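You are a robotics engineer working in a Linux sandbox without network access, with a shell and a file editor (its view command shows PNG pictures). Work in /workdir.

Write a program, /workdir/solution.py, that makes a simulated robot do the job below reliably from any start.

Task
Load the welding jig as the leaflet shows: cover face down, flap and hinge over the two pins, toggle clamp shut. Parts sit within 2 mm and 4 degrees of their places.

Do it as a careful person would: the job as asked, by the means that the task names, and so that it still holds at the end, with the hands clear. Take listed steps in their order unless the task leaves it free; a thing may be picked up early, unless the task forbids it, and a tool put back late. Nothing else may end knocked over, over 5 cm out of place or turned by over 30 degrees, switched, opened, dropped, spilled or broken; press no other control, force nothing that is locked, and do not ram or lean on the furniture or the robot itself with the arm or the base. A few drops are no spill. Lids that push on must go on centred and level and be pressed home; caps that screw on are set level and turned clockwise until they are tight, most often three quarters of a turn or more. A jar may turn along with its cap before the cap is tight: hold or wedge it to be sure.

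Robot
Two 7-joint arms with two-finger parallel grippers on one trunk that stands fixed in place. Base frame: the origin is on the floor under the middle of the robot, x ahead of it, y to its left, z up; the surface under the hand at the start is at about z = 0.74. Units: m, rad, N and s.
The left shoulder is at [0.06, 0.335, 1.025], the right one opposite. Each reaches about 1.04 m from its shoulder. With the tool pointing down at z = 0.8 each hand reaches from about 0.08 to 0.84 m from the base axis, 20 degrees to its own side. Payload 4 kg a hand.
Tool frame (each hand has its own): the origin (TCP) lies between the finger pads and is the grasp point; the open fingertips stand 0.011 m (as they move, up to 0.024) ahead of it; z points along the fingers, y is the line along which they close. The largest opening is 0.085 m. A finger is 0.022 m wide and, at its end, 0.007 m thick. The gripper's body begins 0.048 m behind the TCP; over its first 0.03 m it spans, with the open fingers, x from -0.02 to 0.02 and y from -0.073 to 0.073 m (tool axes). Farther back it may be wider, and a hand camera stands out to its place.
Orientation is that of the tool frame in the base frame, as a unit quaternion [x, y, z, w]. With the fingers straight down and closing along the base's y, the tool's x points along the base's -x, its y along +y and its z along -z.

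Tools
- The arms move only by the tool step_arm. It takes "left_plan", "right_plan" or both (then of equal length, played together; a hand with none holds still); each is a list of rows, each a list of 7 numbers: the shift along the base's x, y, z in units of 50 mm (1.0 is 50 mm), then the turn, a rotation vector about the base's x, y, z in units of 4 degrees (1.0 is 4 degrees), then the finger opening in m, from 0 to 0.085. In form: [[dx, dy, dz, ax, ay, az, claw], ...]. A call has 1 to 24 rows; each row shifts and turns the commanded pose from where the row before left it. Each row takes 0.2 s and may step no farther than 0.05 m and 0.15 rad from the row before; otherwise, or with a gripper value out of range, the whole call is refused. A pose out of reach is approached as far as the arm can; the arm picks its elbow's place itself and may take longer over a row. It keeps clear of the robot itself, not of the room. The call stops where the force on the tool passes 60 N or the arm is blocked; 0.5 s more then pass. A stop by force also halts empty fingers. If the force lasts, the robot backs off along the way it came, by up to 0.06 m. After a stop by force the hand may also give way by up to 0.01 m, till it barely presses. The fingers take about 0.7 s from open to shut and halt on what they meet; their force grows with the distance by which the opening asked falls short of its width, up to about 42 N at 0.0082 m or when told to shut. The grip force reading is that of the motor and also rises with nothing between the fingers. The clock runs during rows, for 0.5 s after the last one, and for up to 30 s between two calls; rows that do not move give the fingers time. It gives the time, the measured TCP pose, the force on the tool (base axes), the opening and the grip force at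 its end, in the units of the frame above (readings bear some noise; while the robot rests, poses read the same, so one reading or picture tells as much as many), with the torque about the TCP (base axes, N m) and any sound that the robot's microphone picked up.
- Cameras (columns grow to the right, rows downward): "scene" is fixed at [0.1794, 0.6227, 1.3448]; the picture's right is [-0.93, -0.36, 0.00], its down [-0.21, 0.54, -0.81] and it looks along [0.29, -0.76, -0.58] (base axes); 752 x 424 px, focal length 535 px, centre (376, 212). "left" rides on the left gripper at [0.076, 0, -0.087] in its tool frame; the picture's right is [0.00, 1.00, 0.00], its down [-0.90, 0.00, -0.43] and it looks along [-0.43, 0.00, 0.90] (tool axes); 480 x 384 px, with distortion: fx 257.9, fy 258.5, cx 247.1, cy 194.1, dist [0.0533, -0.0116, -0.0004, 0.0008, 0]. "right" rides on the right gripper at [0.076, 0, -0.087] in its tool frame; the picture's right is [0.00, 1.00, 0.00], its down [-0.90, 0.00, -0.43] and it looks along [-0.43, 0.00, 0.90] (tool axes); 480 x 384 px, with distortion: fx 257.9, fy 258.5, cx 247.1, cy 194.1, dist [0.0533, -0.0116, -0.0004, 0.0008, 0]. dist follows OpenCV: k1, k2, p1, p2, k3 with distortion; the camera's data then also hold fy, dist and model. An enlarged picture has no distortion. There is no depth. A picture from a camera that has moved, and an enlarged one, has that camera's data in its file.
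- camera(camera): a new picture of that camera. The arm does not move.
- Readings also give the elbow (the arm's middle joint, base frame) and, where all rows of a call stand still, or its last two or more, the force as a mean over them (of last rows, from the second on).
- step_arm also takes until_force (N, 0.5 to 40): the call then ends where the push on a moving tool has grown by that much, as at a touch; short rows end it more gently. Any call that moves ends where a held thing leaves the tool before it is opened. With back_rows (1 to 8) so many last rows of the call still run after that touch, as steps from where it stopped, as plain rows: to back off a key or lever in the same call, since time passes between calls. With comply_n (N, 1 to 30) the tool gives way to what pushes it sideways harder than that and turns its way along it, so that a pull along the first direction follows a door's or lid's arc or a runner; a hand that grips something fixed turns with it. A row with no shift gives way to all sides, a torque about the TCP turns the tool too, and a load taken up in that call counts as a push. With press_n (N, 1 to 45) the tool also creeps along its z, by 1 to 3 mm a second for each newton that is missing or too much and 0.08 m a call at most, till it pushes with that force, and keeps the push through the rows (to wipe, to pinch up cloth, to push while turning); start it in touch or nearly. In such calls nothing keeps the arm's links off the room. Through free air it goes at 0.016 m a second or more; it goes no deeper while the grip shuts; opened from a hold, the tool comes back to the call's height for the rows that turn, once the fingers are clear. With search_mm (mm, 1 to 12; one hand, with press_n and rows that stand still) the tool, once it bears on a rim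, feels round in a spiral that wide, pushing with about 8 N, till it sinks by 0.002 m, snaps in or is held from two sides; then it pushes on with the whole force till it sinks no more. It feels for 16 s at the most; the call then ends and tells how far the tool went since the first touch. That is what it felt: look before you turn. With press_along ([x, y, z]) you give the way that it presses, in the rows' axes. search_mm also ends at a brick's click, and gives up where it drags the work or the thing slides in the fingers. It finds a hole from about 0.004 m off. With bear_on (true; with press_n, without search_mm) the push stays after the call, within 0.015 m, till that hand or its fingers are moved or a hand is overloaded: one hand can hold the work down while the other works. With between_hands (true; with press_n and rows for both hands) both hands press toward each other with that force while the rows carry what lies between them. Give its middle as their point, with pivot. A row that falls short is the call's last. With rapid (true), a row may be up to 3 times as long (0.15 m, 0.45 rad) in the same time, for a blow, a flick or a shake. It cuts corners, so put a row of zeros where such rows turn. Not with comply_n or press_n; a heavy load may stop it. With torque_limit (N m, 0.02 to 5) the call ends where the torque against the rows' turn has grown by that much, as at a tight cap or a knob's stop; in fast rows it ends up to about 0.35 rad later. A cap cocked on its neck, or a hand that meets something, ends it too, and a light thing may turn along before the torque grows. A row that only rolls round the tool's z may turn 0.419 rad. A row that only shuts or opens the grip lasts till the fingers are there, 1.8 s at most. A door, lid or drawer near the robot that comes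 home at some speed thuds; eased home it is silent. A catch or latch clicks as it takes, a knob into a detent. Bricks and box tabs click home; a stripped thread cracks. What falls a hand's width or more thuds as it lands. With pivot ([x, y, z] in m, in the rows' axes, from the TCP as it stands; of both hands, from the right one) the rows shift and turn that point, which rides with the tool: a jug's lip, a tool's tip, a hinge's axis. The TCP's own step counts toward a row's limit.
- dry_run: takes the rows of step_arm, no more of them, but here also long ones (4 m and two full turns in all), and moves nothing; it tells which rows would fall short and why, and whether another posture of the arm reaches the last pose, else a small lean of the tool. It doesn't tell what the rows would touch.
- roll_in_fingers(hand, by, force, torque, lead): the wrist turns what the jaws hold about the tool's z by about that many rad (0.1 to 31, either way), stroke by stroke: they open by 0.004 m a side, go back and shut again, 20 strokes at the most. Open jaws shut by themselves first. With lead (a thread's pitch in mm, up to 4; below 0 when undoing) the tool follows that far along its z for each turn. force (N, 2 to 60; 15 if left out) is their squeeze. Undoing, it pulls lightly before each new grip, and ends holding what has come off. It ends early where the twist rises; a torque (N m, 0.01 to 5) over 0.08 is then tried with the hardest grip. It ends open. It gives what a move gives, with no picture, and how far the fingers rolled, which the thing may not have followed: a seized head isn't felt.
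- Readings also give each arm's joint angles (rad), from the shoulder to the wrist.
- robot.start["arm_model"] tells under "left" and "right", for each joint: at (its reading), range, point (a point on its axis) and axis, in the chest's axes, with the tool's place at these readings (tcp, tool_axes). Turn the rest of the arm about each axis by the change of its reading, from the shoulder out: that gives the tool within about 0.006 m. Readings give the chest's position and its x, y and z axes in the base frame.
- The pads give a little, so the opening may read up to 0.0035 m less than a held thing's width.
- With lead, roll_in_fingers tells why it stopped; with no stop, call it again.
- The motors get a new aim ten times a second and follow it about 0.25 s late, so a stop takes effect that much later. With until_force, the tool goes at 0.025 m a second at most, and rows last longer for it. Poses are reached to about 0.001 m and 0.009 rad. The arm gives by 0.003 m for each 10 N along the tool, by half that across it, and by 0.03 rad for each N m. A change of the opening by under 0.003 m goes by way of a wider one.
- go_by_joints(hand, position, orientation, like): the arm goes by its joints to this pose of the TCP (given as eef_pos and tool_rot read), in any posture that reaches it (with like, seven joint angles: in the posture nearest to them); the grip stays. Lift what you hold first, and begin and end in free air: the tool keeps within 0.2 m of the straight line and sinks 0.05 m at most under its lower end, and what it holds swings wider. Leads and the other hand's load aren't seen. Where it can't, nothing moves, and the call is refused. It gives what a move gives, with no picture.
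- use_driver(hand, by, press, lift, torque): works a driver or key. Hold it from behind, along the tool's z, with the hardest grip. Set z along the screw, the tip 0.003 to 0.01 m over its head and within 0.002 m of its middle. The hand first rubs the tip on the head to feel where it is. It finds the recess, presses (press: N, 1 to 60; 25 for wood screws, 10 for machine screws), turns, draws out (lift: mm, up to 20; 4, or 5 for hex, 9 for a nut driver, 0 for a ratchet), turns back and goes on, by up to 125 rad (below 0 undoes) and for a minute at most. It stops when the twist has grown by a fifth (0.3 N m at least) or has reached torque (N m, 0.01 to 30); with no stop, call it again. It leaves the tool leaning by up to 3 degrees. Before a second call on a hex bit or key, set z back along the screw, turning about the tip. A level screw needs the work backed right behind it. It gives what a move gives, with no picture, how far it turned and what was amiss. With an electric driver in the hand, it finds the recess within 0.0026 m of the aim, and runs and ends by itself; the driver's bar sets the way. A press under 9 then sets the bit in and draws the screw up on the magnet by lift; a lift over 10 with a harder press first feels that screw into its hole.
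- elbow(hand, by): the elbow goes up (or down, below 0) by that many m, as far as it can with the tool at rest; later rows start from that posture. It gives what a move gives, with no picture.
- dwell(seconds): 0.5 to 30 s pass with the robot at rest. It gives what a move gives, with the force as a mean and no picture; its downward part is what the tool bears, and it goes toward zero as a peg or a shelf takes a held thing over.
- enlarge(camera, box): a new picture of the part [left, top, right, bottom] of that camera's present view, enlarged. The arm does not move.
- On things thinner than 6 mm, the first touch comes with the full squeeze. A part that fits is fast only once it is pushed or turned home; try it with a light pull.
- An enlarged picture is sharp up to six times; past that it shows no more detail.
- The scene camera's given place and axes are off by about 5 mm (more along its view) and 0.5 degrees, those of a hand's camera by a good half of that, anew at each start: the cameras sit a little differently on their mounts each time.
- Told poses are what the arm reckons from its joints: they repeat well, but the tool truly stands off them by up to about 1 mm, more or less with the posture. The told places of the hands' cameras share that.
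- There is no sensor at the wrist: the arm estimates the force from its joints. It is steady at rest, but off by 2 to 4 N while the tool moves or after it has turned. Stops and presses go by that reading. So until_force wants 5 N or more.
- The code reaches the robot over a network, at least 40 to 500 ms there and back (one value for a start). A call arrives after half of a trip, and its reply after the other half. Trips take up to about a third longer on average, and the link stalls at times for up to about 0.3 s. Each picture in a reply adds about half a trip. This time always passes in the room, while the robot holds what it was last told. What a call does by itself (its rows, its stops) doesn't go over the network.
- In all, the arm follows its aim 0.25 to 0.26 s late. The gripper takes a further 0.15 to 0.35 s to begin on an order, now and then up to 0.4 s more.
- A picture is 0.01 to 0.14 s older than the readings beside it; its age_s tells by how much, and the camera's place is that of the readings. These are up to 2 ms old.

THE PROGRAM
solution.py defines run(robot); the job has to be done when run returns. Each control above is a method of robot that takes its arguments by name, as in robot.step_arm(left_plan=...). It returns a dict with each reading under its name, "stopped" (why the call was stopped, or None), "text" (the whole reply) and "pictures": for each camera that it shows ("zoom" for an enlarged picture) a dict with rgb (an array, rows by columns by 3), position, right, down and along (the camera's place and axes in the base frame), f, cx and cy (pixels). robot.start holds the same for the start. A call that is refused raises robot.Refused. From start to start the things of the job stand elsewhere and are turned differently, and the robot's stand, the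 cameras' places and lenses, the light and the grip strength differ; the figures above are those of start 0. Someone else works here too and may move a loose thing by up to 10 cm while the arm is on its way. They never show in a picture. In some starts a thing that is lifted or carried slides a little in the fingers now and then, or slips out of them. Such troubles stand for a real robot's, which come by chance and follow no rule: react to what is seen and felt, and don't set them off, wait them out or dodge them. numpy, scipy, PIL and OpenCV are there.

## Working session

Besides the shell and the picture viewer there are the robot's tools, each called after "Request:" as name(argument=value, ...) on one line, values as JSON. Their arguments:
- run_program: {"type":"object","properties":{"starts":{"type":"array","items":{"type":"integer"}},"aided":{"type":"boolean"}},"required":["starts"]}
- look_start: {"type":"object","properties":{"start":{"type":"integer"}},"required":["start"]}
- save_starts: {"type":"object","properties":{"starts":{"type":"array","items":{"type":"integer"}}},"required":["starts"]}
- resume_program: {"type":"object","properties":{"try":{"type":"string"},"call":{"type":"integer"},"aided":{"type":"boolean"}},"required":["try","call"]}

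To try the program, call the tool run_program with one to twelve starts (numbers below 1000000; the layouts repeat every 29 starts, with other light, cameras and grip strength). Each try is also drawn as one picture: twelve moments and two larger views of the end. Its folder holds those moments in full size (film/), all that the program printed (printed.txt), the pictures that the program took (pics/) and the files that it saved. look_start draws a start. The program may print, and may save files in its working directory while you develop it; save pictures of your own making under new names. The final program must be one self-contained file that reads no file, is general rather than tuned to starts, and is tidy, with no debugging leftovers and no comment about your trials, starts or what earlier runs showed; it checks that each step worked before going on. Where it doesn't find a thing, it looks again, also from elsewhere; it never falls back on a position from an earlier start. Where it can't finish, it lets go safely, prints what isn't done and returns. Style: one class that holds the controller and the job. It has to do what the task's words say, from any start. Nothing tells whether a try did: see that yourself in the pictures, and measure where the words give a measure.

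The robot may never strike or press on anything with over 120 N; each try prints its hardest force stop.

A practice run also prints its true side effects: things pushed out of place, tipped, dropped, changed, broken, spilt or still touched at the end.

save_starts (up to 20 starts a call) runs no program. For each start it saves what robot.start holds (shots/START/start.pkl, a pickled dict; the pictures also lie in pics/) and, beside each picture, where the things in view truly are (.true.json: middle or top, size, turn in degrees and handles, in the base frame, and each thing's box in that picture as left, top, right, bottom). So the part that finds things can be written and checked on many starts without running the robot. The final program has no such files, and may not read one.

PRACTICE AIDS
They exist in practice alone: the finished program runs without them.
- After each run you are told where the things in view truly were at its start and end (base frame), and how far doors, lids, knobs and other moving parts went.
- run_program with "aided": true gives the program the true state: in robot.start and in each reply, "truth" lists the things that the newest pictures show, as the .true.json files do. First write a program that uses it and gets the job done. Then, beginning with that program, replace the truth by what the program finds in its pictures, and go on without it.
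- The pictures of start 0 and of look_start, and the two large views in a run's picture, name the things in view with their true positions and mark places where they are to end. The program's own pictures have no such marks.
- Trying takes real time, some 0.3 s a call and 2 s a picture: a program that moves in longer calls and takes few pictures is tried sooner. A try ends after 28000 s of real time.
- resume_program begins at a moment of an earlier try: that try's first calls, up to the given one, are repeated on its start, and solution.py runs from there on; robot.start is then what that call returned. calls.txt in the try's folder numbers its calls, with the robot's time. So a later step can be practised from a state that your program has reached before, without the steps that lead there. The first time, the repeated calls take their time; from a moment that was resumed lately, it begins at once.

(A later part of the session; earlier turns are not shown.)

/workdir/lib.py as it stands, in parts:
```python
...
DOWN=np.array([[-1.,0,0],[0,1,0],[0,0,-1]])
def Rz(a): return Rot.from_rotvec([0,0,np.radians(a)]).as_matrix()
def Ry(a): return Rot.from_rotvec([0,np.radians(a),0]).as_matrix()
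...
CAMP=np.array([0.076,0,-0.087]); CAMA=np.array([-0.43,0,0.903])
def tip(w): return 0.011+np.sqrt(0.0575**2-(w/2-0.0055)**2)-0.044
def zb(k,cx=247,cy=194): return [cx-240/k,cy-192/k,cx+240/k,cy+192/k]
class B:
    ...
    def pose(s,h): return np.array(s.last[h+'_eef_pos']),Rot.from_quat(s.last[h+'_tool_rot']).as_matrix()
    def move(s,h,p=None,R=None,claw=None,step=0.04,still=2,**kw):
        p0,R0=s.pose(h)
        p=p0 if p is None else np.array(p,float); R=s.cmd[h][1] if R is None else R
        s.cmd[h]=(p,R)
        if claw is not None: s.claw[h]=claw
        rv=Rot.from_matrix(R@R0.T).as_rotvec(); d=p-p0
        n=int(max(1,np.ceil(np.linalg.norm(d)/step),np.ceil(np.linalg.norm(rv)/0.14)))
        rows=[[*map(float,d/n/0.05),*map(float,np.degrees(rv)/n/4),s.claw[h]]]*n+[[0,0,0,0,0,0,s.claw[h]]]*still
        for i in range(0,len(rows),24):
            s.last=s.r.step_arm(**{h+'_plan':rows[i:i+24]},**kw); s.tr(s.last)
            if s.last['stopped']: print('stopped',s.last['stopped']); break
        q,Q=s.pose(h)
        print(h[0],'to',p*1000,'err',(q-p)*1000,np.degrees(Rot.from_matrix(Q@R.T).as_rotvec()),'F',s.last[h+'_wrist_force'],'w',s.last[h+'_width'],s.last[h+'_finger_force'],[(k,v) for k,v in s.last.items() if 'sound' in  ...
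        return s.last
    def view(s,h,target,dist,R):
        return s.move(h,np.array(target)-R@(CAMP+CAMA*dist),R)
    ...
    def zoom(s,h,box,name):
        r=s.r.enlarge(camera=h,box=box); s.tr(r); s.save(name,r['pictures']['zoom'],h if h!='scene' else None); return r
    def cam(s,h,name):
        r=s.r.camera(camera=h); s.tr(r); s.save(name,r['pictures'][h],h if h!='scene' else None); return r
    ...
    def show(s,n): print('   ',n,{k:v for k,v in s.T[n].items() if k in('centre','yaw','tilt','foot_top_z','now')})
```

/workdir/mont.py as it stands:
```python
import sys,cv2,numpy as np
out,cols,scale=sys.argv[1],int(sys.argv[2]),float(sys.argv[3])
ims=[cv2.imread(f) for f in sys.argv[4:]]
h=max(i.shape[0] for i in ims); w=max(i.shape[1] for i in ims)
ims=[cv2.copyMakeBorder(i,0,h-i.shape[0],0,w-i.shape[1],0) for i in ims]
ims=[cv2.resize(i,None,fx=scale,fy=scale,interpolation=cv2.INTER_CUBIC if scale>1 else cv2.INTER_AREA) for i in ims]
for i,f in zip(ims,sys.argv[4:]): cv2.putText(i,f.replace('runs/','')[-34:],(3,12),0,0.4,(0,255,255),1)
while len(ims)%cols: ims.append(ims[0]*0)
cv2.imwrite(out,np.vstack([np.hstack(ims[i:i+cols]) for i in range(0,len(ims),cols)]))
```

Request:
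run_program(starts=[4], aided=true)

```text
start 4: the program ran to its end; ended at 67 s after 44 calls; force stops 0; side effects: none; picture: runs/006_start4/film.png
truly, at the start (base frame, m): pressed cover middle [0.481, 0.215, 0.764], turned 90.0 degrees; tabbed flap middle [0.343, -0.186, 0.748], turned 1.0 degrees; flat hinge middle [0.531, -0.165, 0.759], turned -90.0 degrees; toggle clamp middle [0.441, -0.065, 0.829], turned to 95.0 degrees (shut 0.0, open 95.0); water tube middle [0.563, -0.365, 0.783], turned -90.0 degrees; copper shank middle [0.639, -0.365, 0.783], turned -90.0 degrees; electrode cap middle [0.551, -0.455, 0.752], turned -90.0 degrees; leaflet middle [0.788, 0.105, 0.873], turned -94.0 degrees
truly, at the end (base frame, m): pressed cover middle [0.481, 0.04, 0.76], turned 90.0 degrees; tabbed flap middle [0.441, 0.04, 0.764], turned -90.0 degrees; flat hinge middle [0.442, 0.009, 0.76], turned -90.0 degrees; toggle clamp middle [0.441, -0.065, 0.829], turned to 95.0 degrees (shut 0.0, open 95.0); leaflet middle [0.788, 0.105, 0.873], turned -94.0 degrees; red work t-shirt middle [0.48, 0.709, 0.784], its own corners (two of the hem, then the upper outer ends) [[0.469, 0.779, 0.741], [0.473, 0.568, 0.749], [0.419, 0.656, 0.741], [0.43, 0.694, 0.741]], the middle of its top edge [0.408, 0.639, 0.741], 13% lying open; water tube middle [0.563, -0.365, 0.783], turned -90.0 degrees
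truly, parts that move: toggle clamp turns from 0 (shut) to 95 (open) degrees: 95 at the start, 95 to 95 on the way, 95 at the end
.2 []
r to [441.    66.   914.24] err [ 0.9  -0.3   0.46] [ 0.11 -0.23  0.34] F [-2.4, -8.8, 3.9] w 0.0012 20.0 []
r to [441.    66.   799.24] err [-0.7   0.4  -0.64] [-0.11 -0.   -0.11] F [-1.8, -8.3, 3.4] w 0.0012 19.6 []
    flap {'centre': [0.44, 0.041, 0.777], 'yaw': -90.0, 'tilt': 0, 'foot_top_z': [0.768, 0.786]}
r to [441.    66.   784.24] err [ 0.1  -0.1   2.06] [-0.11  0.23 -0.11] F [-0.8, -0.5, 4.8] w 0.0012 19.7 []
    flap {'centre': [0.441, 0.041, 0.765], 'yaw': -90.0, 'tilt': 0, 'foot_top_z': [0.756, 0.773]}
r to [441.1  65.9 786.3] err [-0.2 -0.1 -2. ] [ 0.23 -0.23 -0.11] F [-0.3, -0.4, 1.1] w 0.012 0.2 []
r to [441.    66.   934.24] err [ 0.2  -0.5   0.86] [ 0.11  0.   -0.11] F [0.5, -1.2, -0.6] w 0.012 0.1 []
    flap {'centre': [0.441, 0.04, 0.764], 'yaw': -90.0, 'tilt': 0, 'foot_top_z': [0.756, 0.773]}
r to [ 531.   -165.    920.27] err [-0.3   0.4  -0.27] [ 0.08 -0.57  0.16] F [-0.2, 2.2, -0.7] w 0.0849 0.0 []
r to [ 531.   -165.    790.27] err [0.5  0.1  0.23] [-0.    0.32 -0.  ] F [-0.1, 3.4, 0.4] w 0.0849 0.0 []
r to [ 531.   -165.    770.27] err [ 0.   -0.1  -0.37] [-0.16 -0.32  0.08] F [0.2, 1.9, 0.8] w 0.0849 0.1 []
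r to [ 531.   -165.    770.27] err [0.2  0.1  1.63] [-0.    0.32  0.16] F [-0.1, 0.9, 3.4] w 0.0747 26.3 []
    hinge {'centre': [0.532, -0.164, 0.759], 'yaw': -90.0, 'tilt': 0, 'foot_top_z': [0.756, 0.761]}
r to [ 531.   -165.    910.27] err [ 0.1   0.1  -0.97] [ 0.08 -0.08  0.08] F [-0.4, 2.4, -0.7] w 0.0747 26.9 []
r to [441.     8.5  912.27] err [-0.3   0.3  -0.17] [ 0.08 -0.08  0.08] F [0.2, 2.1, -0.8] w 0.0747 27.1 []
r to [441.     8.5  785.27] err [-0.4   0.3   0.03] [ 0.08 -0.08 -0.  ] F [-0.9, 0.8, 0.6] w 0.0747 27.2 []
    hinge {'centre': [0.441, 0.01, 0.772], 'yaw': -90.0, 'tilt': 0, 'foot_top_z': [0.769, 0.775]}
r to [441.     8.5  772.27] err [-0.2  -0.3   0.73] [-0.16  0.32 -0.32] F [-2.6, 0.7, 0.3] w 0.0747 26.9 []
    hinge {'centre': [0.441, 0.009, 0.76], 'yaw': -90.0, 'tilt': 0, 'foot_top_z': [0.757, 0.763]}
r to [440.8   8.2 773. ] err [ 1.2  0.  -0.1] [0.16 0.   0.16] F [0.3, -0.9, -1.2] w 0.0851 0.1 []
r to [441.    28.5  892.27] err [-0.9  -0.4   0.13] [-0.08 -0.24 -0.16] F [0.8, -0.9, -1.5] w 0.0851 0.0 []
    hinge {'centre': [0.442, 0.009, 0.76], 'yaw': -90.0, 'tilt': 0, 'foot_top_z': [0.757, 0.762]}
    flap {'centre': [0.441, 0.04, 0.764], 'yaw': -90.0, 'tilt': 0, 'foot_top_z': [0.756, 0.773]}
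    cover {'centre': [0.481, 0.04, 0.76], 'yaw': 90.0, 'tilt': 180, 'foot_top_z': [0.756, 0.764]}
```

```bash
cd /workdir/runs/$(ls /workdir/runs | tail -1); head -28 printed.txt | tail -22; python3 ../../mont.py ../../v/a.png 4 0.9 a?.png b?.png c[0134].png
```

```text
l to [481.    91.5  812.04] err [ 0.6  -0.6  -0.04] [0.02 0.23 0.11] F [1.7, 1.1, 0.2] w 0.0016 20.4 []
    cover {'centre': [0.482, 0.038, 0.788], 'yaw': 90.0, 'tilt': 177, 'foot_top_z': [0.781, 0.795]}
l to [481.    91.5  782.04] err [0.   0.2  0.46] [0.02 0.23 0.11] F [-0.1, 0.5, -1.2] w 0.0012 20.2 []
    cover {'centre': [0.481, 0.039, 0.763], 'yaw': 90.0, 'tilt': 178, 'foot_top_z': [0.756, 0.769]}
l to [481.   91.7 782.5] err [-0.1  0.   0.1] [-0.09 -0.46  0.13] F [-0.8, -0.7, -0.9] w 0.012 0.1 []
l to [481.    91.5  882.04] err [-0.5  -0.2  -0.44] [ 0.11  0.11 -0.34] F [-1.5, -0.6, -1.5] w 0.012 0.1 []
    cover {'centre': [0.481, 0.04, 0.76], 'yaw': 90.0, 'tilt': 180, 'foot_top_z': [0.756, 0.764]}
l to [ 420.  350. 1000.] err [-0.6 -0.3 -0.2] [-0.17 -0.19  0.09] F [-0.3, -1.8, -2.6] w 0.012 0.0 []
r to [ 316.5  -186.46  918.24] err [-0.   -0.54  0.56] [-0.04 -0.11 -0.06] F [-1.5, -3.5, 1.8] w 0.0248 0.0 []
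r to [ 316.5  -186.46  818.24] err [ 0.2   0.26 -0.34] [-0.16 -0.   -0.03] F [-2.7, -6.7, 2.4] w 0.0248 0.1 []
r to [ 316.5  -186.46  768.24] err [ 0.4  -0.64 -0.14] [0.24 0.25 0.13] F [-2.7, -6.5, 2.6] w 0.0248 0.1 []
r to [ 316.5  -186.46  768.24] err [-0.2   0.16  0.06] [-0.16 -0.16  0.13] F [-2.4, -7.1, 2.8] w 0.0012 19.8 []
    flap {'centre': [0.342, -0.186, 0.749], 'yaw': 1.0, 'tilt': 0, 'foot_top_z': [0.74, 0.757]}
r to [ 316.5  -186.46  908.24] err [-0.4   0.76 -0.14] [-0.08  0.08 -0.35] F [-1.3, -5.5, 2.4] w 0.0012 20.2 []
r to [441.    66.   914.24] err [ 0.9  -0.3   0.46] [ 0.11 -0.23  0.34] F [-2.4, -8.8, 3.9] w 0.0012 20.0 []
r to [441.    66.   799.24] err [-0.7   0.4  -0.64] [-0.11 -0.   -0.11] F [-1.8, -8.3, 3.4] w 0.0012 19.6 []
    flap {'centre': [0.44, 0.041, 0.777], 'yaw': -90.0, 'tilt': 0, 'foot_top_z': [0.768, 0.786]}
r to [441.    66.   784.24] err [ 0.1  -0.1   2.06] [-0.11  0.23 -0.11] F [-0.8, -0.5, 4.8] w 0.0012 19.7 []
    flap {'centre': [0.441, 0.041, 0.765], 'yaw': -90.0, 'tilt': 0, 'foot_top_z': [0.756, 0.773]}
r to [441.1  65.9 786.3] err [-0.2 -0.1 -2. ] [ 0.23 -0.23 -0.11] F [-0.3, -0.4, 1.1] w 0.012 0.2 []
r to [441.    66.   934.24] err [ 0.2  -0.5   0.86] [ 0.11  0.   -0.11] F [0.5, -1.2, -0.6] w 0.012 0.1 []
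    flap {'centre': [0.441, 0.04, 0.764], 'yaw': -90.0, 'tilt': 0, 'foot_top_z': [0.756, 0.773]}
```

View /workdir/v/a.png

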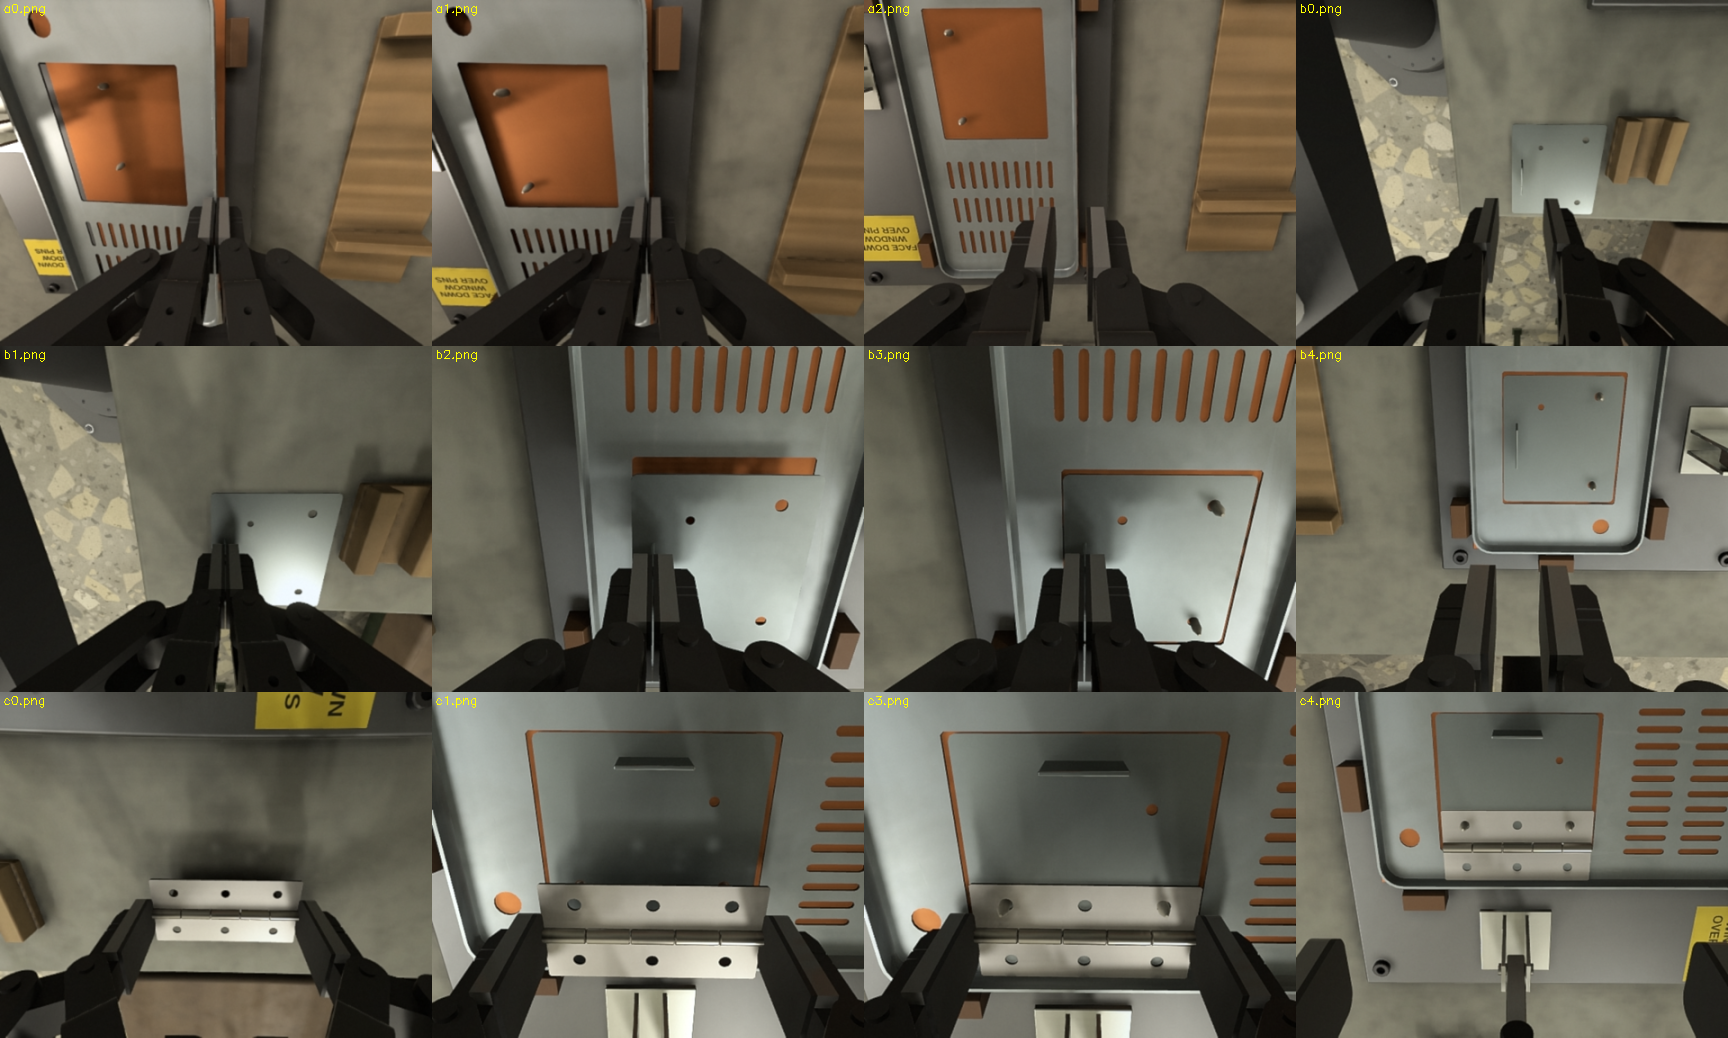

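```bash
cd /workdir; cat lib.py > solution.py; cat >> solution.py <<'EOF'
def run(robot):
    b=B(robot)
    piv=np.array([0.441,-0.048,0.784])
    def tcp(a):
        t=np.radians(a+22.8); e=np.array([0,np.cos(t),np.sin(t)]); n=np.array([0,-np.sin(t),np.cos(t)])
        return piv+0.072*e+0.008*n+[0,-0.011,tip(0)]
    p=tcp(95)+[0,-0.015,0]
    b.move('right',[0.441,0.03,0.93],claw=0)
    b.move('right',[p[0],p[1],0.93])
    b.move('right',p,step=0.02)
    b.cam('right','a0'); b.show('clamp')
    for i,a in enumerate([95,85,75,65,55,45,35,25,20,15,10,7,4,2,0,-2,-4,-6,-8]):
        r=b.move('right',tcp(a),step=0.005)
        print([l for l in r['text'].split('\n') if not l.startswith(('left','right','chest','time'))])
        if a in(75,55,35,20,10,4,0,-4,-8): b.cam('right','b%02d'%i); b.show('clamp')
    b.move('right',tcp(0)+[0,0,0.03],step=0.01)
    b.move('right',tcp(0)+[0,0.02,0.09],claw=0.085)
    b.zoom('right',zb(2),'c0'); b.show('clamp'); b.show('hinge')
    b.view('right',piv+[0,0.04,0],0.25,Ry(-20)@DOWN)
    b.zoom('right',zb(2.5),'c1'); b.show('clamp'); b.show('hinge')
EOF
```

```text
(no output)
```

Request:
resume_program(try="006_start4", call=44, aided=true)

```text
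start 4: the program ran to its end; ended at 107 s after 37 calls; force stops 0; side effects: none; picture: runs/007_start4/film.png
truly, at the start (base frame, m): pressed cover middle [0.481, 0.215, 0.764], turned 90.0 degrees; tabbed flap middle [0.343, -0.186, 0.748], turned 1.0 degrees; flat hinge middle [0.531, -0.165, 0.759], turned -90.0 degrees; toggle clamp middle [0.441, -0.065, 0.829], turned to 95.0 degrees (shut 0.0, open 95.0); water tube middle [0.563, -0.365, 0.783], turned -90.0 degrees; copper shank middle [0.639, -0.365, 0.783], turned -90.0 degrees; electrode cap middle [0.551, -0.455, 0.752], turned -90.0 degrees; leaflet middle [0.788, 0.105, 0.873], turned -94.0 degrees
truly, at the end (base frame, m): pressed cover middle [0.481, 0.04, 0.76], turned 90.0 degrees; tabbed flap middle [0.441, 0.04, 0.764], turned -90.0 degrees; flat hinge middle [0.442, 0.009, 0.76], turned -90.0 degrees; toggle clamp middle [0.441, -0.001, 0.797], turned to -0.0 degrees (shut 0.0, open 95.0); red work t-shirt middle [0.48, 0.709, 0.784], its own corners (two of the hem, then the upper outer ends) [[0.469, 0.779, 0.741], [0.473, 0.568, 0.749], [0.419, 0.656, 0.741], [0.43, 0.694, 0.741]], the middle of its top edge [0.408, 0.639, 0.741], 13% lying open; water tube middle [0.563, -0.365, 0.783], turned -90.0 degrees; leaflet middle [0.788, 0.105, 0.873], turned -94.0 degrees
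truly, parts that move: toggle clamp turns from 0 (shut) to 95 (open) degrees: 95 at the start, -0 to 95 on the way, -0 at the end
4, -1.5] w 0.0 17.3 []
[]
r to [441.   -27.4  873.43] err [0.2  0.1  0.27] [-0.16  0.32 -0.24] F [-0.2, -0.4, -0.4] w 0.0 21.9 []
[]
    clamp {'centre': [0.441, -0.018, 0.822], 'now': 36.2}
r to [441.   -16.56 866.95] err [-0.5  -0.74 -0.05] [ 0.16 -0.   -0.24] F [-0.2, -0.6, 0.4] w 0.0 22.1 []
[]
r to [441.   -11.61 863.03] err [0.8  0.41 0.17] [ 0.16 -0.    0.24] F [0.1, -1.4, -0.4] w 0.0 22.1 []
[]
    clamp {'centre': [0.441, -0.009, 0.813], 'now': 21.4}
r to [441.    -7.01 858.69] err [-0.8   0.41 -0.19] [-0.49  0.    0.24] F [1.3, -1.1, -0.2] w 0.0 16.4 []
[]
r to [441.    -2.81 853.96] err [ 0.1  -0.59 -0.16] [ 0.16 -0.16 -0.32] F [0.2, -1.3, -0.1] w 0.0 21.9 []
[]
    clamp {'centre': [0.441, -0.005, 0.806], 'now': 11.5}
r to [441.    -0.5  850.96] err [ 0.1   0.5  -0.16] [-0.   -0.    0.08] F [0.3, -0.6, -0.3] w 0.0 22.2 [('heard', 'click')]
['heard: click']
r to [441.     1.66 847.84] err [ 0.2  -0.26  0.06] [-0.    0.16  0.08] F [0.5, -1.5, -1.0] w 0.0 22.2 []
[]
    clamp {'centre': [0.441, -0.001, 0.797], 'now': 0.1}
r to [441.    3.  845.7] err [-0.3 -0.1 -0.2] [-0.    0.16  0.08] F [0.6, -1.4, -1.3] w 0.0 21.7 []
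[]
r to [441.     4.27 843.51] err [-0.1   0.13  0.29] [-0.    0.16  0.08] F [0.7, -0.7, -0.8] w 0.0 21.7 []
[]
    clamp {'centre': [0.441, -0.001, 0.797], 'now': 0.1}
r to [441.     5.47 841.28] err [0.2  0.43 0.62] [ 0.   -0.32 -0.32] F [0.4, -1.0, 1.9] w 0.0 16.8 []
[]
r to [441.     6.58 839.01] err [ 0.5  -0.68  2.79] [-0.   -0.16  0.24] F [-0.9, -2.0, 7.4] w 0.0 17.0 []
[]
    clamp {'centre': [0.441, -0.001, 0.797], 'now': -0.0}
r to [441.     7.61 836.71] err [ 0.4  -1.61  5.09] [-0.16 -0.16  0.24] F [-2.5, -7.3, 15.5] w 0.0 16.8 []
[]
r to [441.     8.57 834.36] err [ 0.3  -2.67  7.14] [ 0.32 -0.16 -0.24] F [-6.6, -14.7, 30.9] w 0.0 17.2 []
[]
    clamp {'centre': [0.441, -0.001, 0.797], 'now': -0.0}
r to [441.     4.27 873.51] err [ -1.3    5.03 -15.11] [-0.08  0.24 -0.32] F [0.7, -1.5, -1.0] w 0.0 22.0 []
r to [441.    24.27 933.51] err [-0.1  -0.07  0.19] [0.   0.49 0.08] F [2.4, -0.8, -1.6] w 0.0851 0.0 []
    clamp {'centre': [0.441, -0.001, 0.797], 'now': -0.0}
    hinge {'centre': [0.442, 0.009, 0.76], 'yaw': -90.0, 'tilt': 0, 'foot_top_z': [0.757, 0.762]}
r to [363.94  -8.   903.61] err [-0.04  0.2  -0.21] [ 0.07 -0.15  0.25] F [1.8, 5.2, -3.3] w 0.0851 0.0 []
    clamp {'centre': [0.441, -0.001, 0.797], 'now': -0.0}
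    hinge {'centre': [0.442, 0.009, 0.76], 'yaw': -90.0, 'tilt': 0, 'foot_top_z': [0.757, 0.762]}
```

```bash
cd /workdir/runs/$(ls /workdir/runs | tail -1); grep -v '^\[\]' printed.txt | head -18; python3 ../../mont.py ../../v/a.png 4 0.7 a?.png b??.png c?.png
```

```text
r to [441.  30. 930.] err [0.5 0.2 0. ] [ 0.    0.16 -0.08] F [1.6, -1.0, -0.8] w 0.0 21.9 []
r to [ 441.   -114.66  930.  ] err [ 0.    0.56 -0.2 ] [ 0.    0.16 -0.08] F [1.4, -1.3, -1.1] w 0.0 21.8 []
r to [ 441.   -114.66  868.2 ] err [-0.3  -0.14 -0.2 ] [-0.16 -0.32  0.41] F [1.6, -1.8, 0.0] w 0.0 22.1 []
    clamp {'centre': [0.441, -0.065, 0.829], 'now': 95.0}
r to [441.   -99.66 868.2 ] err [ 0.2   0.16 -0.1 ] [ 0.24 -0.08 -0.08] F [1.4, -1.4, -1.1] w 0.0 22.0 []
r to [441.   -88.63 874.34] err [-0.1  -0.27 -0.44] [-0.16  0.32 -0.08] F [2.5, -2.0, -0.9] w 0.0 22.1 []
r to [441.   -76.7  878.48] err [-0.2   0.6   0.32] [ 0.24 -0.08 -0.08] F [1.0, -3.1, -1.2] w 0.0 21.6 []
    clamp {'centre': [0.441, -0.048, 0.832], 'now': 74.3}
r to [441.   -64.23 880.49] err [ 1.   -0.97 -0.19] [-0.57 -0.08 -0.08] F [0.9, -1.5, -0.5] w 0.0 21.6 []
r to [441.  -51.6 880.3] err [-0.6  0.2  0.5] [ 0.16 -0.16 -0.08] F [0.9, -1.4, -0.3] w 0.0 21.8 []
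    clamp {'centre': [0.441, -0.033, 0.83], 'now': 56.0}
r to [441.   -39.2  877.92] err [ 0.1   0.3  -0.62] [ 0.24 -0.08  0.41] F [0.2, -0.4, -1.5] w 0.0 17.3 []
r to [441.   -27.4  873.43] err [0.2  0.1  0.27] [-0.16  0.32 -0.24] F [-0.2, -0.4, -0.4] w 0.0 21.9 []
    clamp {'centre': [0.441, -0.018, 0.822], 'now': 36.2}
r to [441.   -16.56 866.95] err [-0.5  -0.74 -0.05] [ 0.16 -0.   -0.24] F [-0.2, -0.6, 0.4] w 0.0 22.1 []
r to [441.   -11.61 863.03] err [0.8  0.41 0.17] [ 0.16 -0.    0.24] F [0.1, -1.4, -0.4] w 0.0 22.1 []
    clamp {'centre': [0.441, -0.009, 0.813], 'now': 21.4}
r to [441.    -7.01 858.69] err [-0.8   0.41 -0.19] [-0.49  0.    0.24] F [1.3, -1.1, -0.2] w 0.0 16.4 []
```

View /workdir/v/a.png

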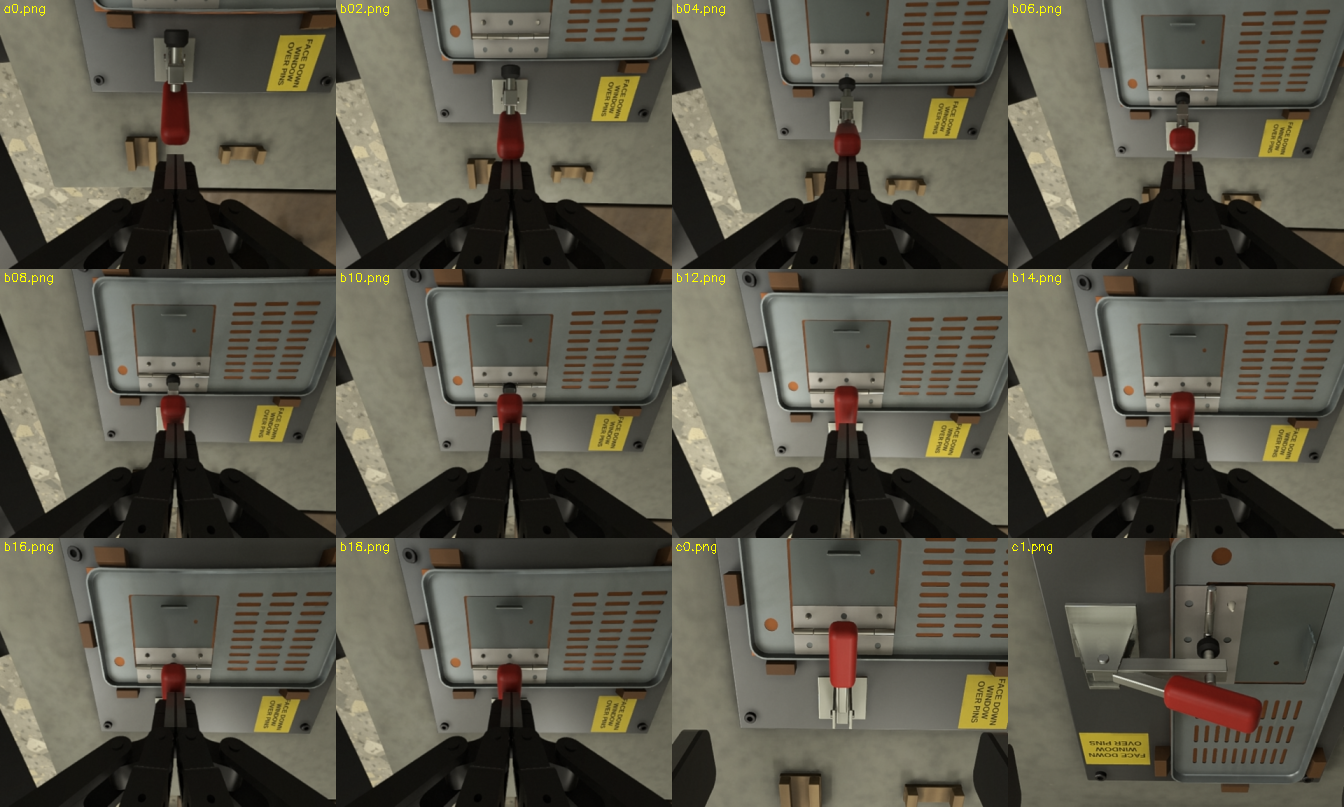

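```bash
cd /workdir
sed -i 's/p0,R0=s.pose(h)/p0,R0=s.cmd[h]/' lib.py
cat lib.py > solution.py; cat >> solution.py <<'EOF'
def run(robot):
    b=B(robot)
    import io,contextlib
    def quiet(f,*a,**k):
        with contextlib.redirect_stdout(io.StringIO()): f(*a,**k)
        h=a[0]; e=np.linalg.norm(b.pose(h)[0]-b.cmd[h][0])
        if e>0.003 or b.last['stopped']: print('short',h,b.cmd[h][0],e,b.last['stopped']); b.cmd[h]=b.pose(h)
    def M(h,p,yaw,tilt=0): quiet(b.move,h,p,Rz(yaw)@Ry(tilt)@DOWN)
    def V(h,t,yaw,tilt,z):
        R=Rz(yaw)@Ry(tilt)@DOWN; a=R@CAMA; d=(t[2]-z-(R@CAMP)[2])/a[2]
        M(h,np.array(t)-R@(CAMP+CAMA*d),yaw,tilt); return d
    if 'clamp' in b.T: piv=np.array(b.T['clamp']['pivot']); J=np.array([piv[0]+0.04,piv[1]+0.088,0.756])
    M('left',[0.42,J[1]+0.38,1.05],-90)
    for i,(z,yaw,k) in enumerate([(0.27,0,1),(0.27,-90,1),(0.27,-180,1),(0.15,-180,1),(0.15,-90,1)]):
        M('right',J+[-0.02,-0.03,z],yaw); b.zoom('right',[0,0,480,384],'C%d'%i)
    M('right',J+[-0.05,-0.26,0.25],-90,10); b.zoom('right',[40,0,440,320],'S0')
    for n in ('flap','hinge'):
        t=np.array(b.T[n]['centre'])
        for i,(yaw,tilt) in enumerate([(-90,20),(-170,-5)][::1 if n=='flap' else -1]):
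            d=V('right',t,yaw,tilt,0.91); b.zoom('right',zb(d*384/258/0.13),n+str(i))
    M('right',[0.40,J[1]-0.33,1.0],-90)
    t=np.array(b.T['cover']['centre'])
    for i,(yaw,tilt) in enumerate([(-100,-5),(-180,15)]):
        d=V('left',t,yaw,tilt,0.95); b.zoom('left',zb(d*384/258/0.29),'cover'+str(i))
    for i,z in enumerate([0.25,0.15]):
        M('left',J+[-0.02,0.02,z],-180); b.zoom('left',[0,0,480,384],'L%d'%i)
EOF
```

```text
(no output)
```

Request:
run_program(starts=[30,31,32,34,35,38], aided=true)

```text
start 30: the program ran to its end; ended at 21 s after 30 calls; force stops 0; side effects: none; picture: runs/008_start30/film.png
truly, at the start (base frame, m): pressed cover middle [0.431, 0.165, 0.764], turned 90.0 degrees; tabbed flap middle [0.376, -0.227, 0.763], turned 7.0 degrees; flat hinge middle [0.481, -0.215, 0.759], turned -90.0 degrees; water tube middle [0.513, -0.415, 0.783], turned -90.0 degrees; copper shank middle [0.589, -0.415, 0.783], turned -90.0 degrees; leaflet middle [0.719, 0.104, 0.873], turned -73.0 degrees; electrode cap middle [0.501, -0.505, 0.752], turned -90.0 degrees; toggle clamp middle [0.391, -0.115, 0.829], turned to 95.0 degrees (shut 0.0, open 95.0); leaflet middle [0.84, -0.57, 0.873], turned -90.0 degrees
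truly, at the end (base frame, m): pressed cover middle [0.431, 0.165, 0.764], turned 90.0 degrees; tabbed flap middle [0.376, -0.227, 0.763], turned 7.0 degrees; flat hinge middle [0.481, -0.215, 0.759], turned -90.0 degrees; toggle clamp middle [0.391, -0.115, 0.829], turned to 95.0 degrees (shut 0.0, open 95.0); water tube middle [0.513, -0.415, 0.783], turned -90.0 degrees; leaflet middle [0.719, 0.104, 0.873], turned -73.0 degrees; copper shank middle [0.589, -0.415, 0.783], turned -90.0 degrees; electrode cap middle [0.501, -0.505, 0.752], turned -90.0 degrees
truly, parts that move: toggle clamp turns from 0 (shut) to 95 (open) degrees: 95 at the start, 95 to 95 on the way, 95 at the end
short left [0.42 0.37 1.05] 0.07386968254974435 None
short right [ 0.41 -0.04  0.91] 0.0031064449134018124 None
short right [ 0.41 -0.04  0.91] 0.004797916214358043 None
short right [ 0.38 -0.27  1.01] 0.238528342131496 None
short right [ 0.38 -0.24  0.91] 0.18023632034204037 None
short right [ 0.43 -0.22  0.91] 0.15137308058514787 None
short right [ 0.53 -0.21  0.91] 0.18664466212397438 None
short right [ 0.48 -0.23  0.91] 0.17431101190274098 None
short right [ 0.4  -0.34  1.  ] 0.25656131820677885 None
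short left [0.44 0.24 0.95] 0.10315655518645406 None
short left [0.43 0.17 0.95] 0.15715586443840432 None
short left [0.41 0.01 1.01] 0.28763320392472075 None
short left [0.41 0.01 0.91] 0.30907067152999174 None

start 31: the program ran to its end; ended at 37 s after 30 calls; force stops 0; side effects: none; picture: runs/008_start31/film.png
truly, at the start (base frame, m): pressed cover middle [0.431, 0.165, 0.764], turned 90.0 degrees; tabbed flap middle [0.342, -0.141, 0.759], turned 125.0 degrees; flat hinge middle [0.481, -0.215, 0.759], turned -90.0 degrees; water tube middle [0.513, -0.415, 0.783], turned -90.0 degrees; copper shank middle [0.589, -0.415, 0.783], turned -90.0 degrees; electrode cap middle [0.501, -0.505, 0.752], turned -90.0 degrees; toggle clamp middle [0.391, -0.115, 0.829], turned to 95.0 degrees (shut 0.0, open 95.0); leaflet middle [0.717, -0.043, 0.873], turned -91.0 degrees; leaflet middle [0.84, -0.57, 0.873], turned -90.0 degrees
truly, at the end (base frame, m): pressed cover middle [0.431, 0.165, 0.764], turned 90.0 degrees; tabbed flap middle [0.342, -0.141, 0.759], turned 125.0 degrees; flat hinge middle [0.481, -0.215, 0.759], turned -90.0 degrees; toggle clamp middle [0.391, -0.115, 0.829], turned to 95.0 degrees (shut 0.0, open 95.0); copper shank middle [0.589, -0.415, 0.783], turned -90.0 degrees; leaflet middle [0.717, -0.043, 0.873], turned -91.0 degrees; red work t-shirt middle [0.431, 0.659, 0.784], its own corners (two of the hem, then the upper outer ends) [[0.419, 0.728, 0.741], [0.423, 0.518, 0.749], [0.37, 0.605, 0.741], [0.38, 0.644, 0.741]], the middle of its top edge [0.358, 0.589, 0.741], 13% lying open
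truly, parts that move: toggle clamp turns from 0 (shut) to 95 (open) degrees: 95 at the start, 95 to 95 on the way, 95 at the end
short left [0.42 0.37 1.05] 0.05802387439666539 None
short right [ 0.38 -0.27  1.01] 0.0030822070014845074 None
short right [ 0.34 -0.16  0.91] 0.023648088244176368 None
short right [ 0.39 -0.13  0.91] 0.06591506178054131 None
short right [ 0.53 -0.21  0.91] 0.18870203867003094 None
short right [ 0.48 -0.23  0.91] 0.14243388299875623 None
short right [ 0.4  -0.34  1.  ] 0.1715782328851769 None
short left [0.44 0.24 0.95] 0.11174572225643051 None
short left [0.43 0.17 0.95] 0.16730724242758413 None
short left [0.41 0.01 1.01] 0.3002241995575973 None
short left [0.41 0.01 0.91] 0.32069656998477547 None

start 32: the program ran to its end; ended at 38 s after 30 calls; force stops 0; side effects: none; picture: runs/008_start32/film.png
truly, at the start (base frame, m): pressed cover middle [0.481, 0.115, 0.764], turned 90.0 degrees; tabbed flap middle [0.444, -0.038, 0.764], turned 178.0 degrees; flat hinge middle [0.531, -0.265, 0.759], turned -90.0 degrees; toggle clamp middle [0.441, -0.165, 0.829], turned to 95.0 degrees (shut 0.0, open 95.0); leaflet middle [0.765, 0.062, 0.873], turned -107.0 degrees; water tube middle [0.563, -0.465, 0.783], turned -90.0 degrees; copper shank middle [0.639, -0.465, 0.783], turned -90.0 degrees; electrode cap middle [0.551, -0.555, 0.752], turned -90.0 degrees
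truly, at the end (base frame, m): pressed cover middle [0.481, 0.115, 0.764], turned 90.0 degrees; tabbed flap middle [0.444, -0.038, 0.764], turned 178.0 degrees; flat hinge middle [0.531, -0.265, 0.759], turned -90.0 degrees; water tube middle [0.563, -0.465, 0.783], turned -90.0 degrees; toggle clamp middle [0.441, -0.165, 0.829], turned to 95.0 degrees (shut 0.0, open 95.0); electrode cap middle [0.551, -0.555, 0.752], turned -90.0 degrees; copper shank middle [0.639, -0.465, 0.783], turned -90.0 degrees; red work t-shirt middle [0.48, 0.609, 0.784], its own corners (two of the hem, then the upper outer ends) [[0.469, 0.679, 0.741], [0.473, 0.468, 0.749], [0.419, 0.556, 0.741], [0.43, 0.594, 0.741]], the middle of its top edge [0.408, 0.539, 0.741], 13% lying open; leaflet middle [0.765, 0.062, 0.873], turned -107.0 degrees
truly, parts that move: toggle clamp turns from 0 (shut) to 95 (open) degrees: 95 at the start, 95 to 95 on the way, 95 at the end
short left [0.42 0.32 1.05] 0.044590806227293125 None
short left [0.49 0.19 0.95] 0.13511890629535953 None
short left [0.48 0.12 0.95] 0.18684077348541045 None
short left [ 0.46 -0.04  1.01] 0.3149073832097304 None
short left [ 0.46 -0.04  0.91] 0.3351419699172277 None

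start 34: the program ran to its end; ended at 36 s after 30 calls; force stops 0; side effects: none; picture: runs/008_start34/film.png
truly, at the start (base frame, m): pressed cover middle [0.481, 0.165, 0.764], turned 90.0 degrees; tabbed flap middle [0.38, -0.143, 0.759], turned -98.0 degrees; flat hinge middle [0.531, -0.215, 0.759], turned -90.0 degrees; toggle clamp middle [0.441, -0.115, 0.829], turned to 95.0 degrees (shut 0.0, open 95.0); leaflet middle [0.758, -0.002, 0.873], turned -96.0 degrees; water tube middle [0.563, -0.415, 0.783], turned -90.0 degrees; copper shank middle [0.639, -0.415, 0.783], turned -90.0 degrees
truly, at the end (base frame, m): pressed cover middle [0.481, 0.165, 0.764], turned 90.0 degrees; tabbed flap middle [0.38, -0.143, 0.759], turned -98.0 degrees; flat hinge middle [0.531, -0.215, 0.759], turned -90.0 degrees; water tube middle [0.563, -0.415, 0.783], turned -90.0 degrees; toggle clamp middle [0.441, -0.115, 0.829], turned to 95.0 degrees (shut 0.0, open 95.0); electrode cap middle [0.551, -0.505, 0.752], turned -90.0 degrees; copper shank middle [0.639, -0.415, 0.783], turned -90.0 degrees
truly, parts that move: toggle clamp turns from 0 (shut) to 95 (open) degrees: 95 at the start, 95 to 95 on the way, 95 at the end
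short left [0.42 0.37 1.05] 0.06251855724502926 None
short left [0.49 0.24 0.95] 0.127254125885364 None
short left [0.48 0.17 0.95] 0.17519354773551624 None
short left [0.46 0.01 1.01] 0.29837498219522357 None
short left [0.46 0.01 0.91] 0.32240573816233475 None

start 35: the program ran to its end; ended at 46 s after 30 calls; force stops 0; side effects: none; picture: runs/008_start35/film.png
truly, at the start (base frame, m): pressed cover middle [0.481, 0.165, 0.764], turned 90.0 degrees; tabbed flap middle [0.422, -0.184, 0.761], turned 84.0 degrees; flat hinge middle [0.531, -0.215, 0.759], turned -90.0 degrees; toggle clamp middle [0.441, -0.115, 0.829], turned to 95.0 degrees (shut 0.0, open 95.0); leaflet middle [0.749, -0.017, 0.873], turned -82.0 degrees; water tube middle [0.563, -0.415, 0.783], turned -90.0 degrees; copper shank middle [0.639, -0.415, 0.783], turned -90.0 degrees; electrode cap middle [0.551, -0.505, 0.752], turned -90.0 degrees
truly, at the end (base frame, m): pressed cover middle [0.481, 0.165, 0.764], turned 90.0 degrees; tabbed flap middle [0.422, -0.184, 0.761], turned 84.0 degrees; flat hinge middle [0.531, -0.215, 0.759], turned -90.0 degrees; water tube middle [0.563, -0.415, 0.783], turned -90.0 degrees; toggle clamp middle [0.441, -0.115, 0.829], turned to 95.0 degrees (shut 0.0, open 95.0); electrode cap middle [0.551, -0.505, 0.752], turned -90.0 degrees; copper shank middle [0.639, -0.415, 0.783], turned -90.0 degrees
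truly, parts that move: toggle clamp turns from 0 (shut) to 95 (open) degrees: 95 at the start, 95 to 95 on the way, 95 at the end
short left [0.42 0.37 1.05] 0.07709546030733588 None
short left [0.49 0.24 0.95] 0.11488989701489694 None
short left [0.48 0.17 0.95] 0.16093528242557653 None
short left [0.46 0.01 1.01] 0.28313609801648393 None
short left [0.46 0.01 0.91] 0.30756522885397825 None

start 38: the program ran to its end; ended at 38 s after 30 calls; force stops 0; side effects: none; picture: runs/008_start38/film.png
truly, at the start (base frame, m): pressed cover middle [0.431, 0.115, 0.764], turned 90.0 degrees; tabbed flap middle [0.292, -0.24, 0.756], turned -41.0 degrees; flat hinge middle [0.481, -0.265, 0.759], turned -90.0 degrees; water tube middle [0.513, -0.465, 0.783], turned -90.0 degrees; copper shank middle [0.589, -0.465, 0.783], turned -90.0 degrees; toggle clamp middle [0.391, -0.165, 0.829], turned to 95.0 degrees (shut 0.0, open 95.0); electrode cap middle [0.501, -0.555, 0.752], turned -90.0 degrees; leaflet middle [0.678, 0.006, 0.873], turned -95.0 degrees; leaflet middle [0.84, -0.62, 0.873], turned -90.0 degrees
truly, at the end (base frame, m): pressed cover middle [0.431, 0.115, 0.764], turned 90.0 degrees; tabbed flap middle [0.292, -0.24, 0.756], turned -41.0 degrees; flat hinge middle [0.481, -0.265, 0.759], turned -90.0 degrees; water tube middle [0.513, -0.465, 0.783], turned -90.0 degrees; toggle clamp middle [0.391, -0.165, 0.829], turned to 95.0 degrees (shut 0.0, open 95.0); copper shank middle [0.589, -0.465, 0.783], turned -90.0 degrees; electrode cap middle [0.501, -0.555, 0.752], turned -90.0 degrees; leaflet middle [0.678, 0.006, 0.873], turned -95.0 degrees; red work t-shirt middle [0.43, 0.609, 0.784], its own corners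 (two of the hem, then the upper outer ends) [[0.419, 0.679, 0.741], [0.423, 0.468, 0.749], [0.369, 0.556, 0.741], [0.38, 0.594, 0.741]], the middle of its top edge [0.358, 0.539, 0.741], 13% lying open
truly, parts that move: toggle clamp turns from 0 (shut) to 95 (open) degrees: 95 at the start, 95 to 95 on the way, 95 at the end
short left [0.42 0.32 1.05] 0.04494007120599608 None
short left [0.44 0.19 0.95] 0.12142558919375511 None
short left [0.43 0.12 0.95] 0.17421767858556095 None
short left [ 0.41 -0.04  1.01] 0.30418642310267563 None
short left [ 0.41 -0.04  0.91] 0.32325647711994887 None
```

View /workdir/runs/008_start30/film.png

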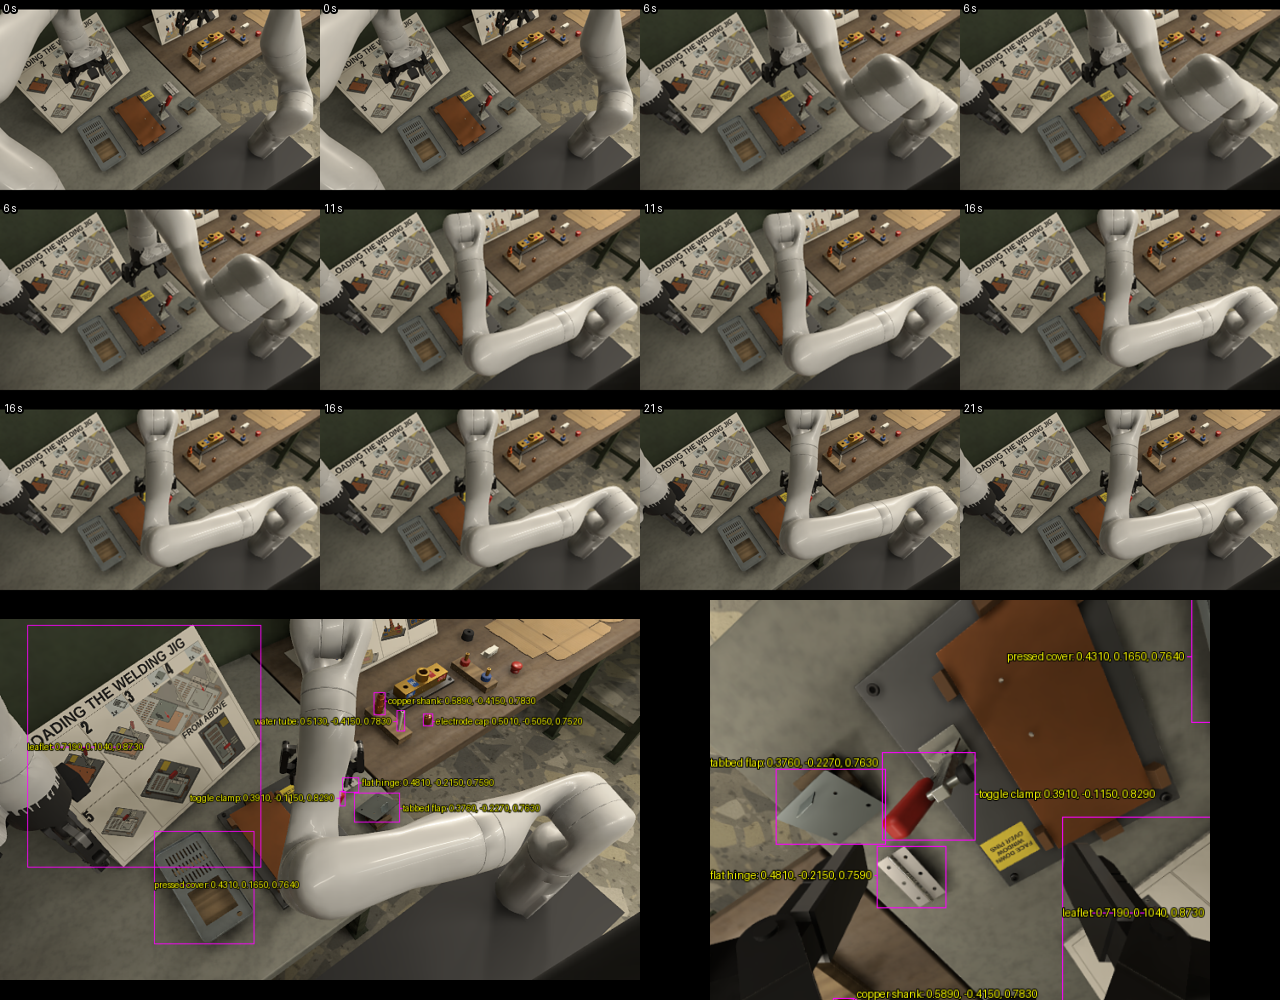

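```bash
cd /workdir; cat lib.py > solution.py; cat >> solution.py <<'EOF'
def run(robot):
    b=B(robot)
    p0,R0=b.pose('left'); d=np.array([0.42,0.37,1.05])-p0
    r=robot.dry_run(left_plan=[[*map(float,d/12/0.05),0,0,-90/48,0.085]]*12); print({k:v for k,v in r.items() if k!='truth'})
    r=b.move('left',[0.42,0.37,1.05],Rz(-90)@DOWN); print([l for l in r['text'].split('\n') if not l.startswith(('right_','chest'))])
EOF
```

```text
(no output)
```

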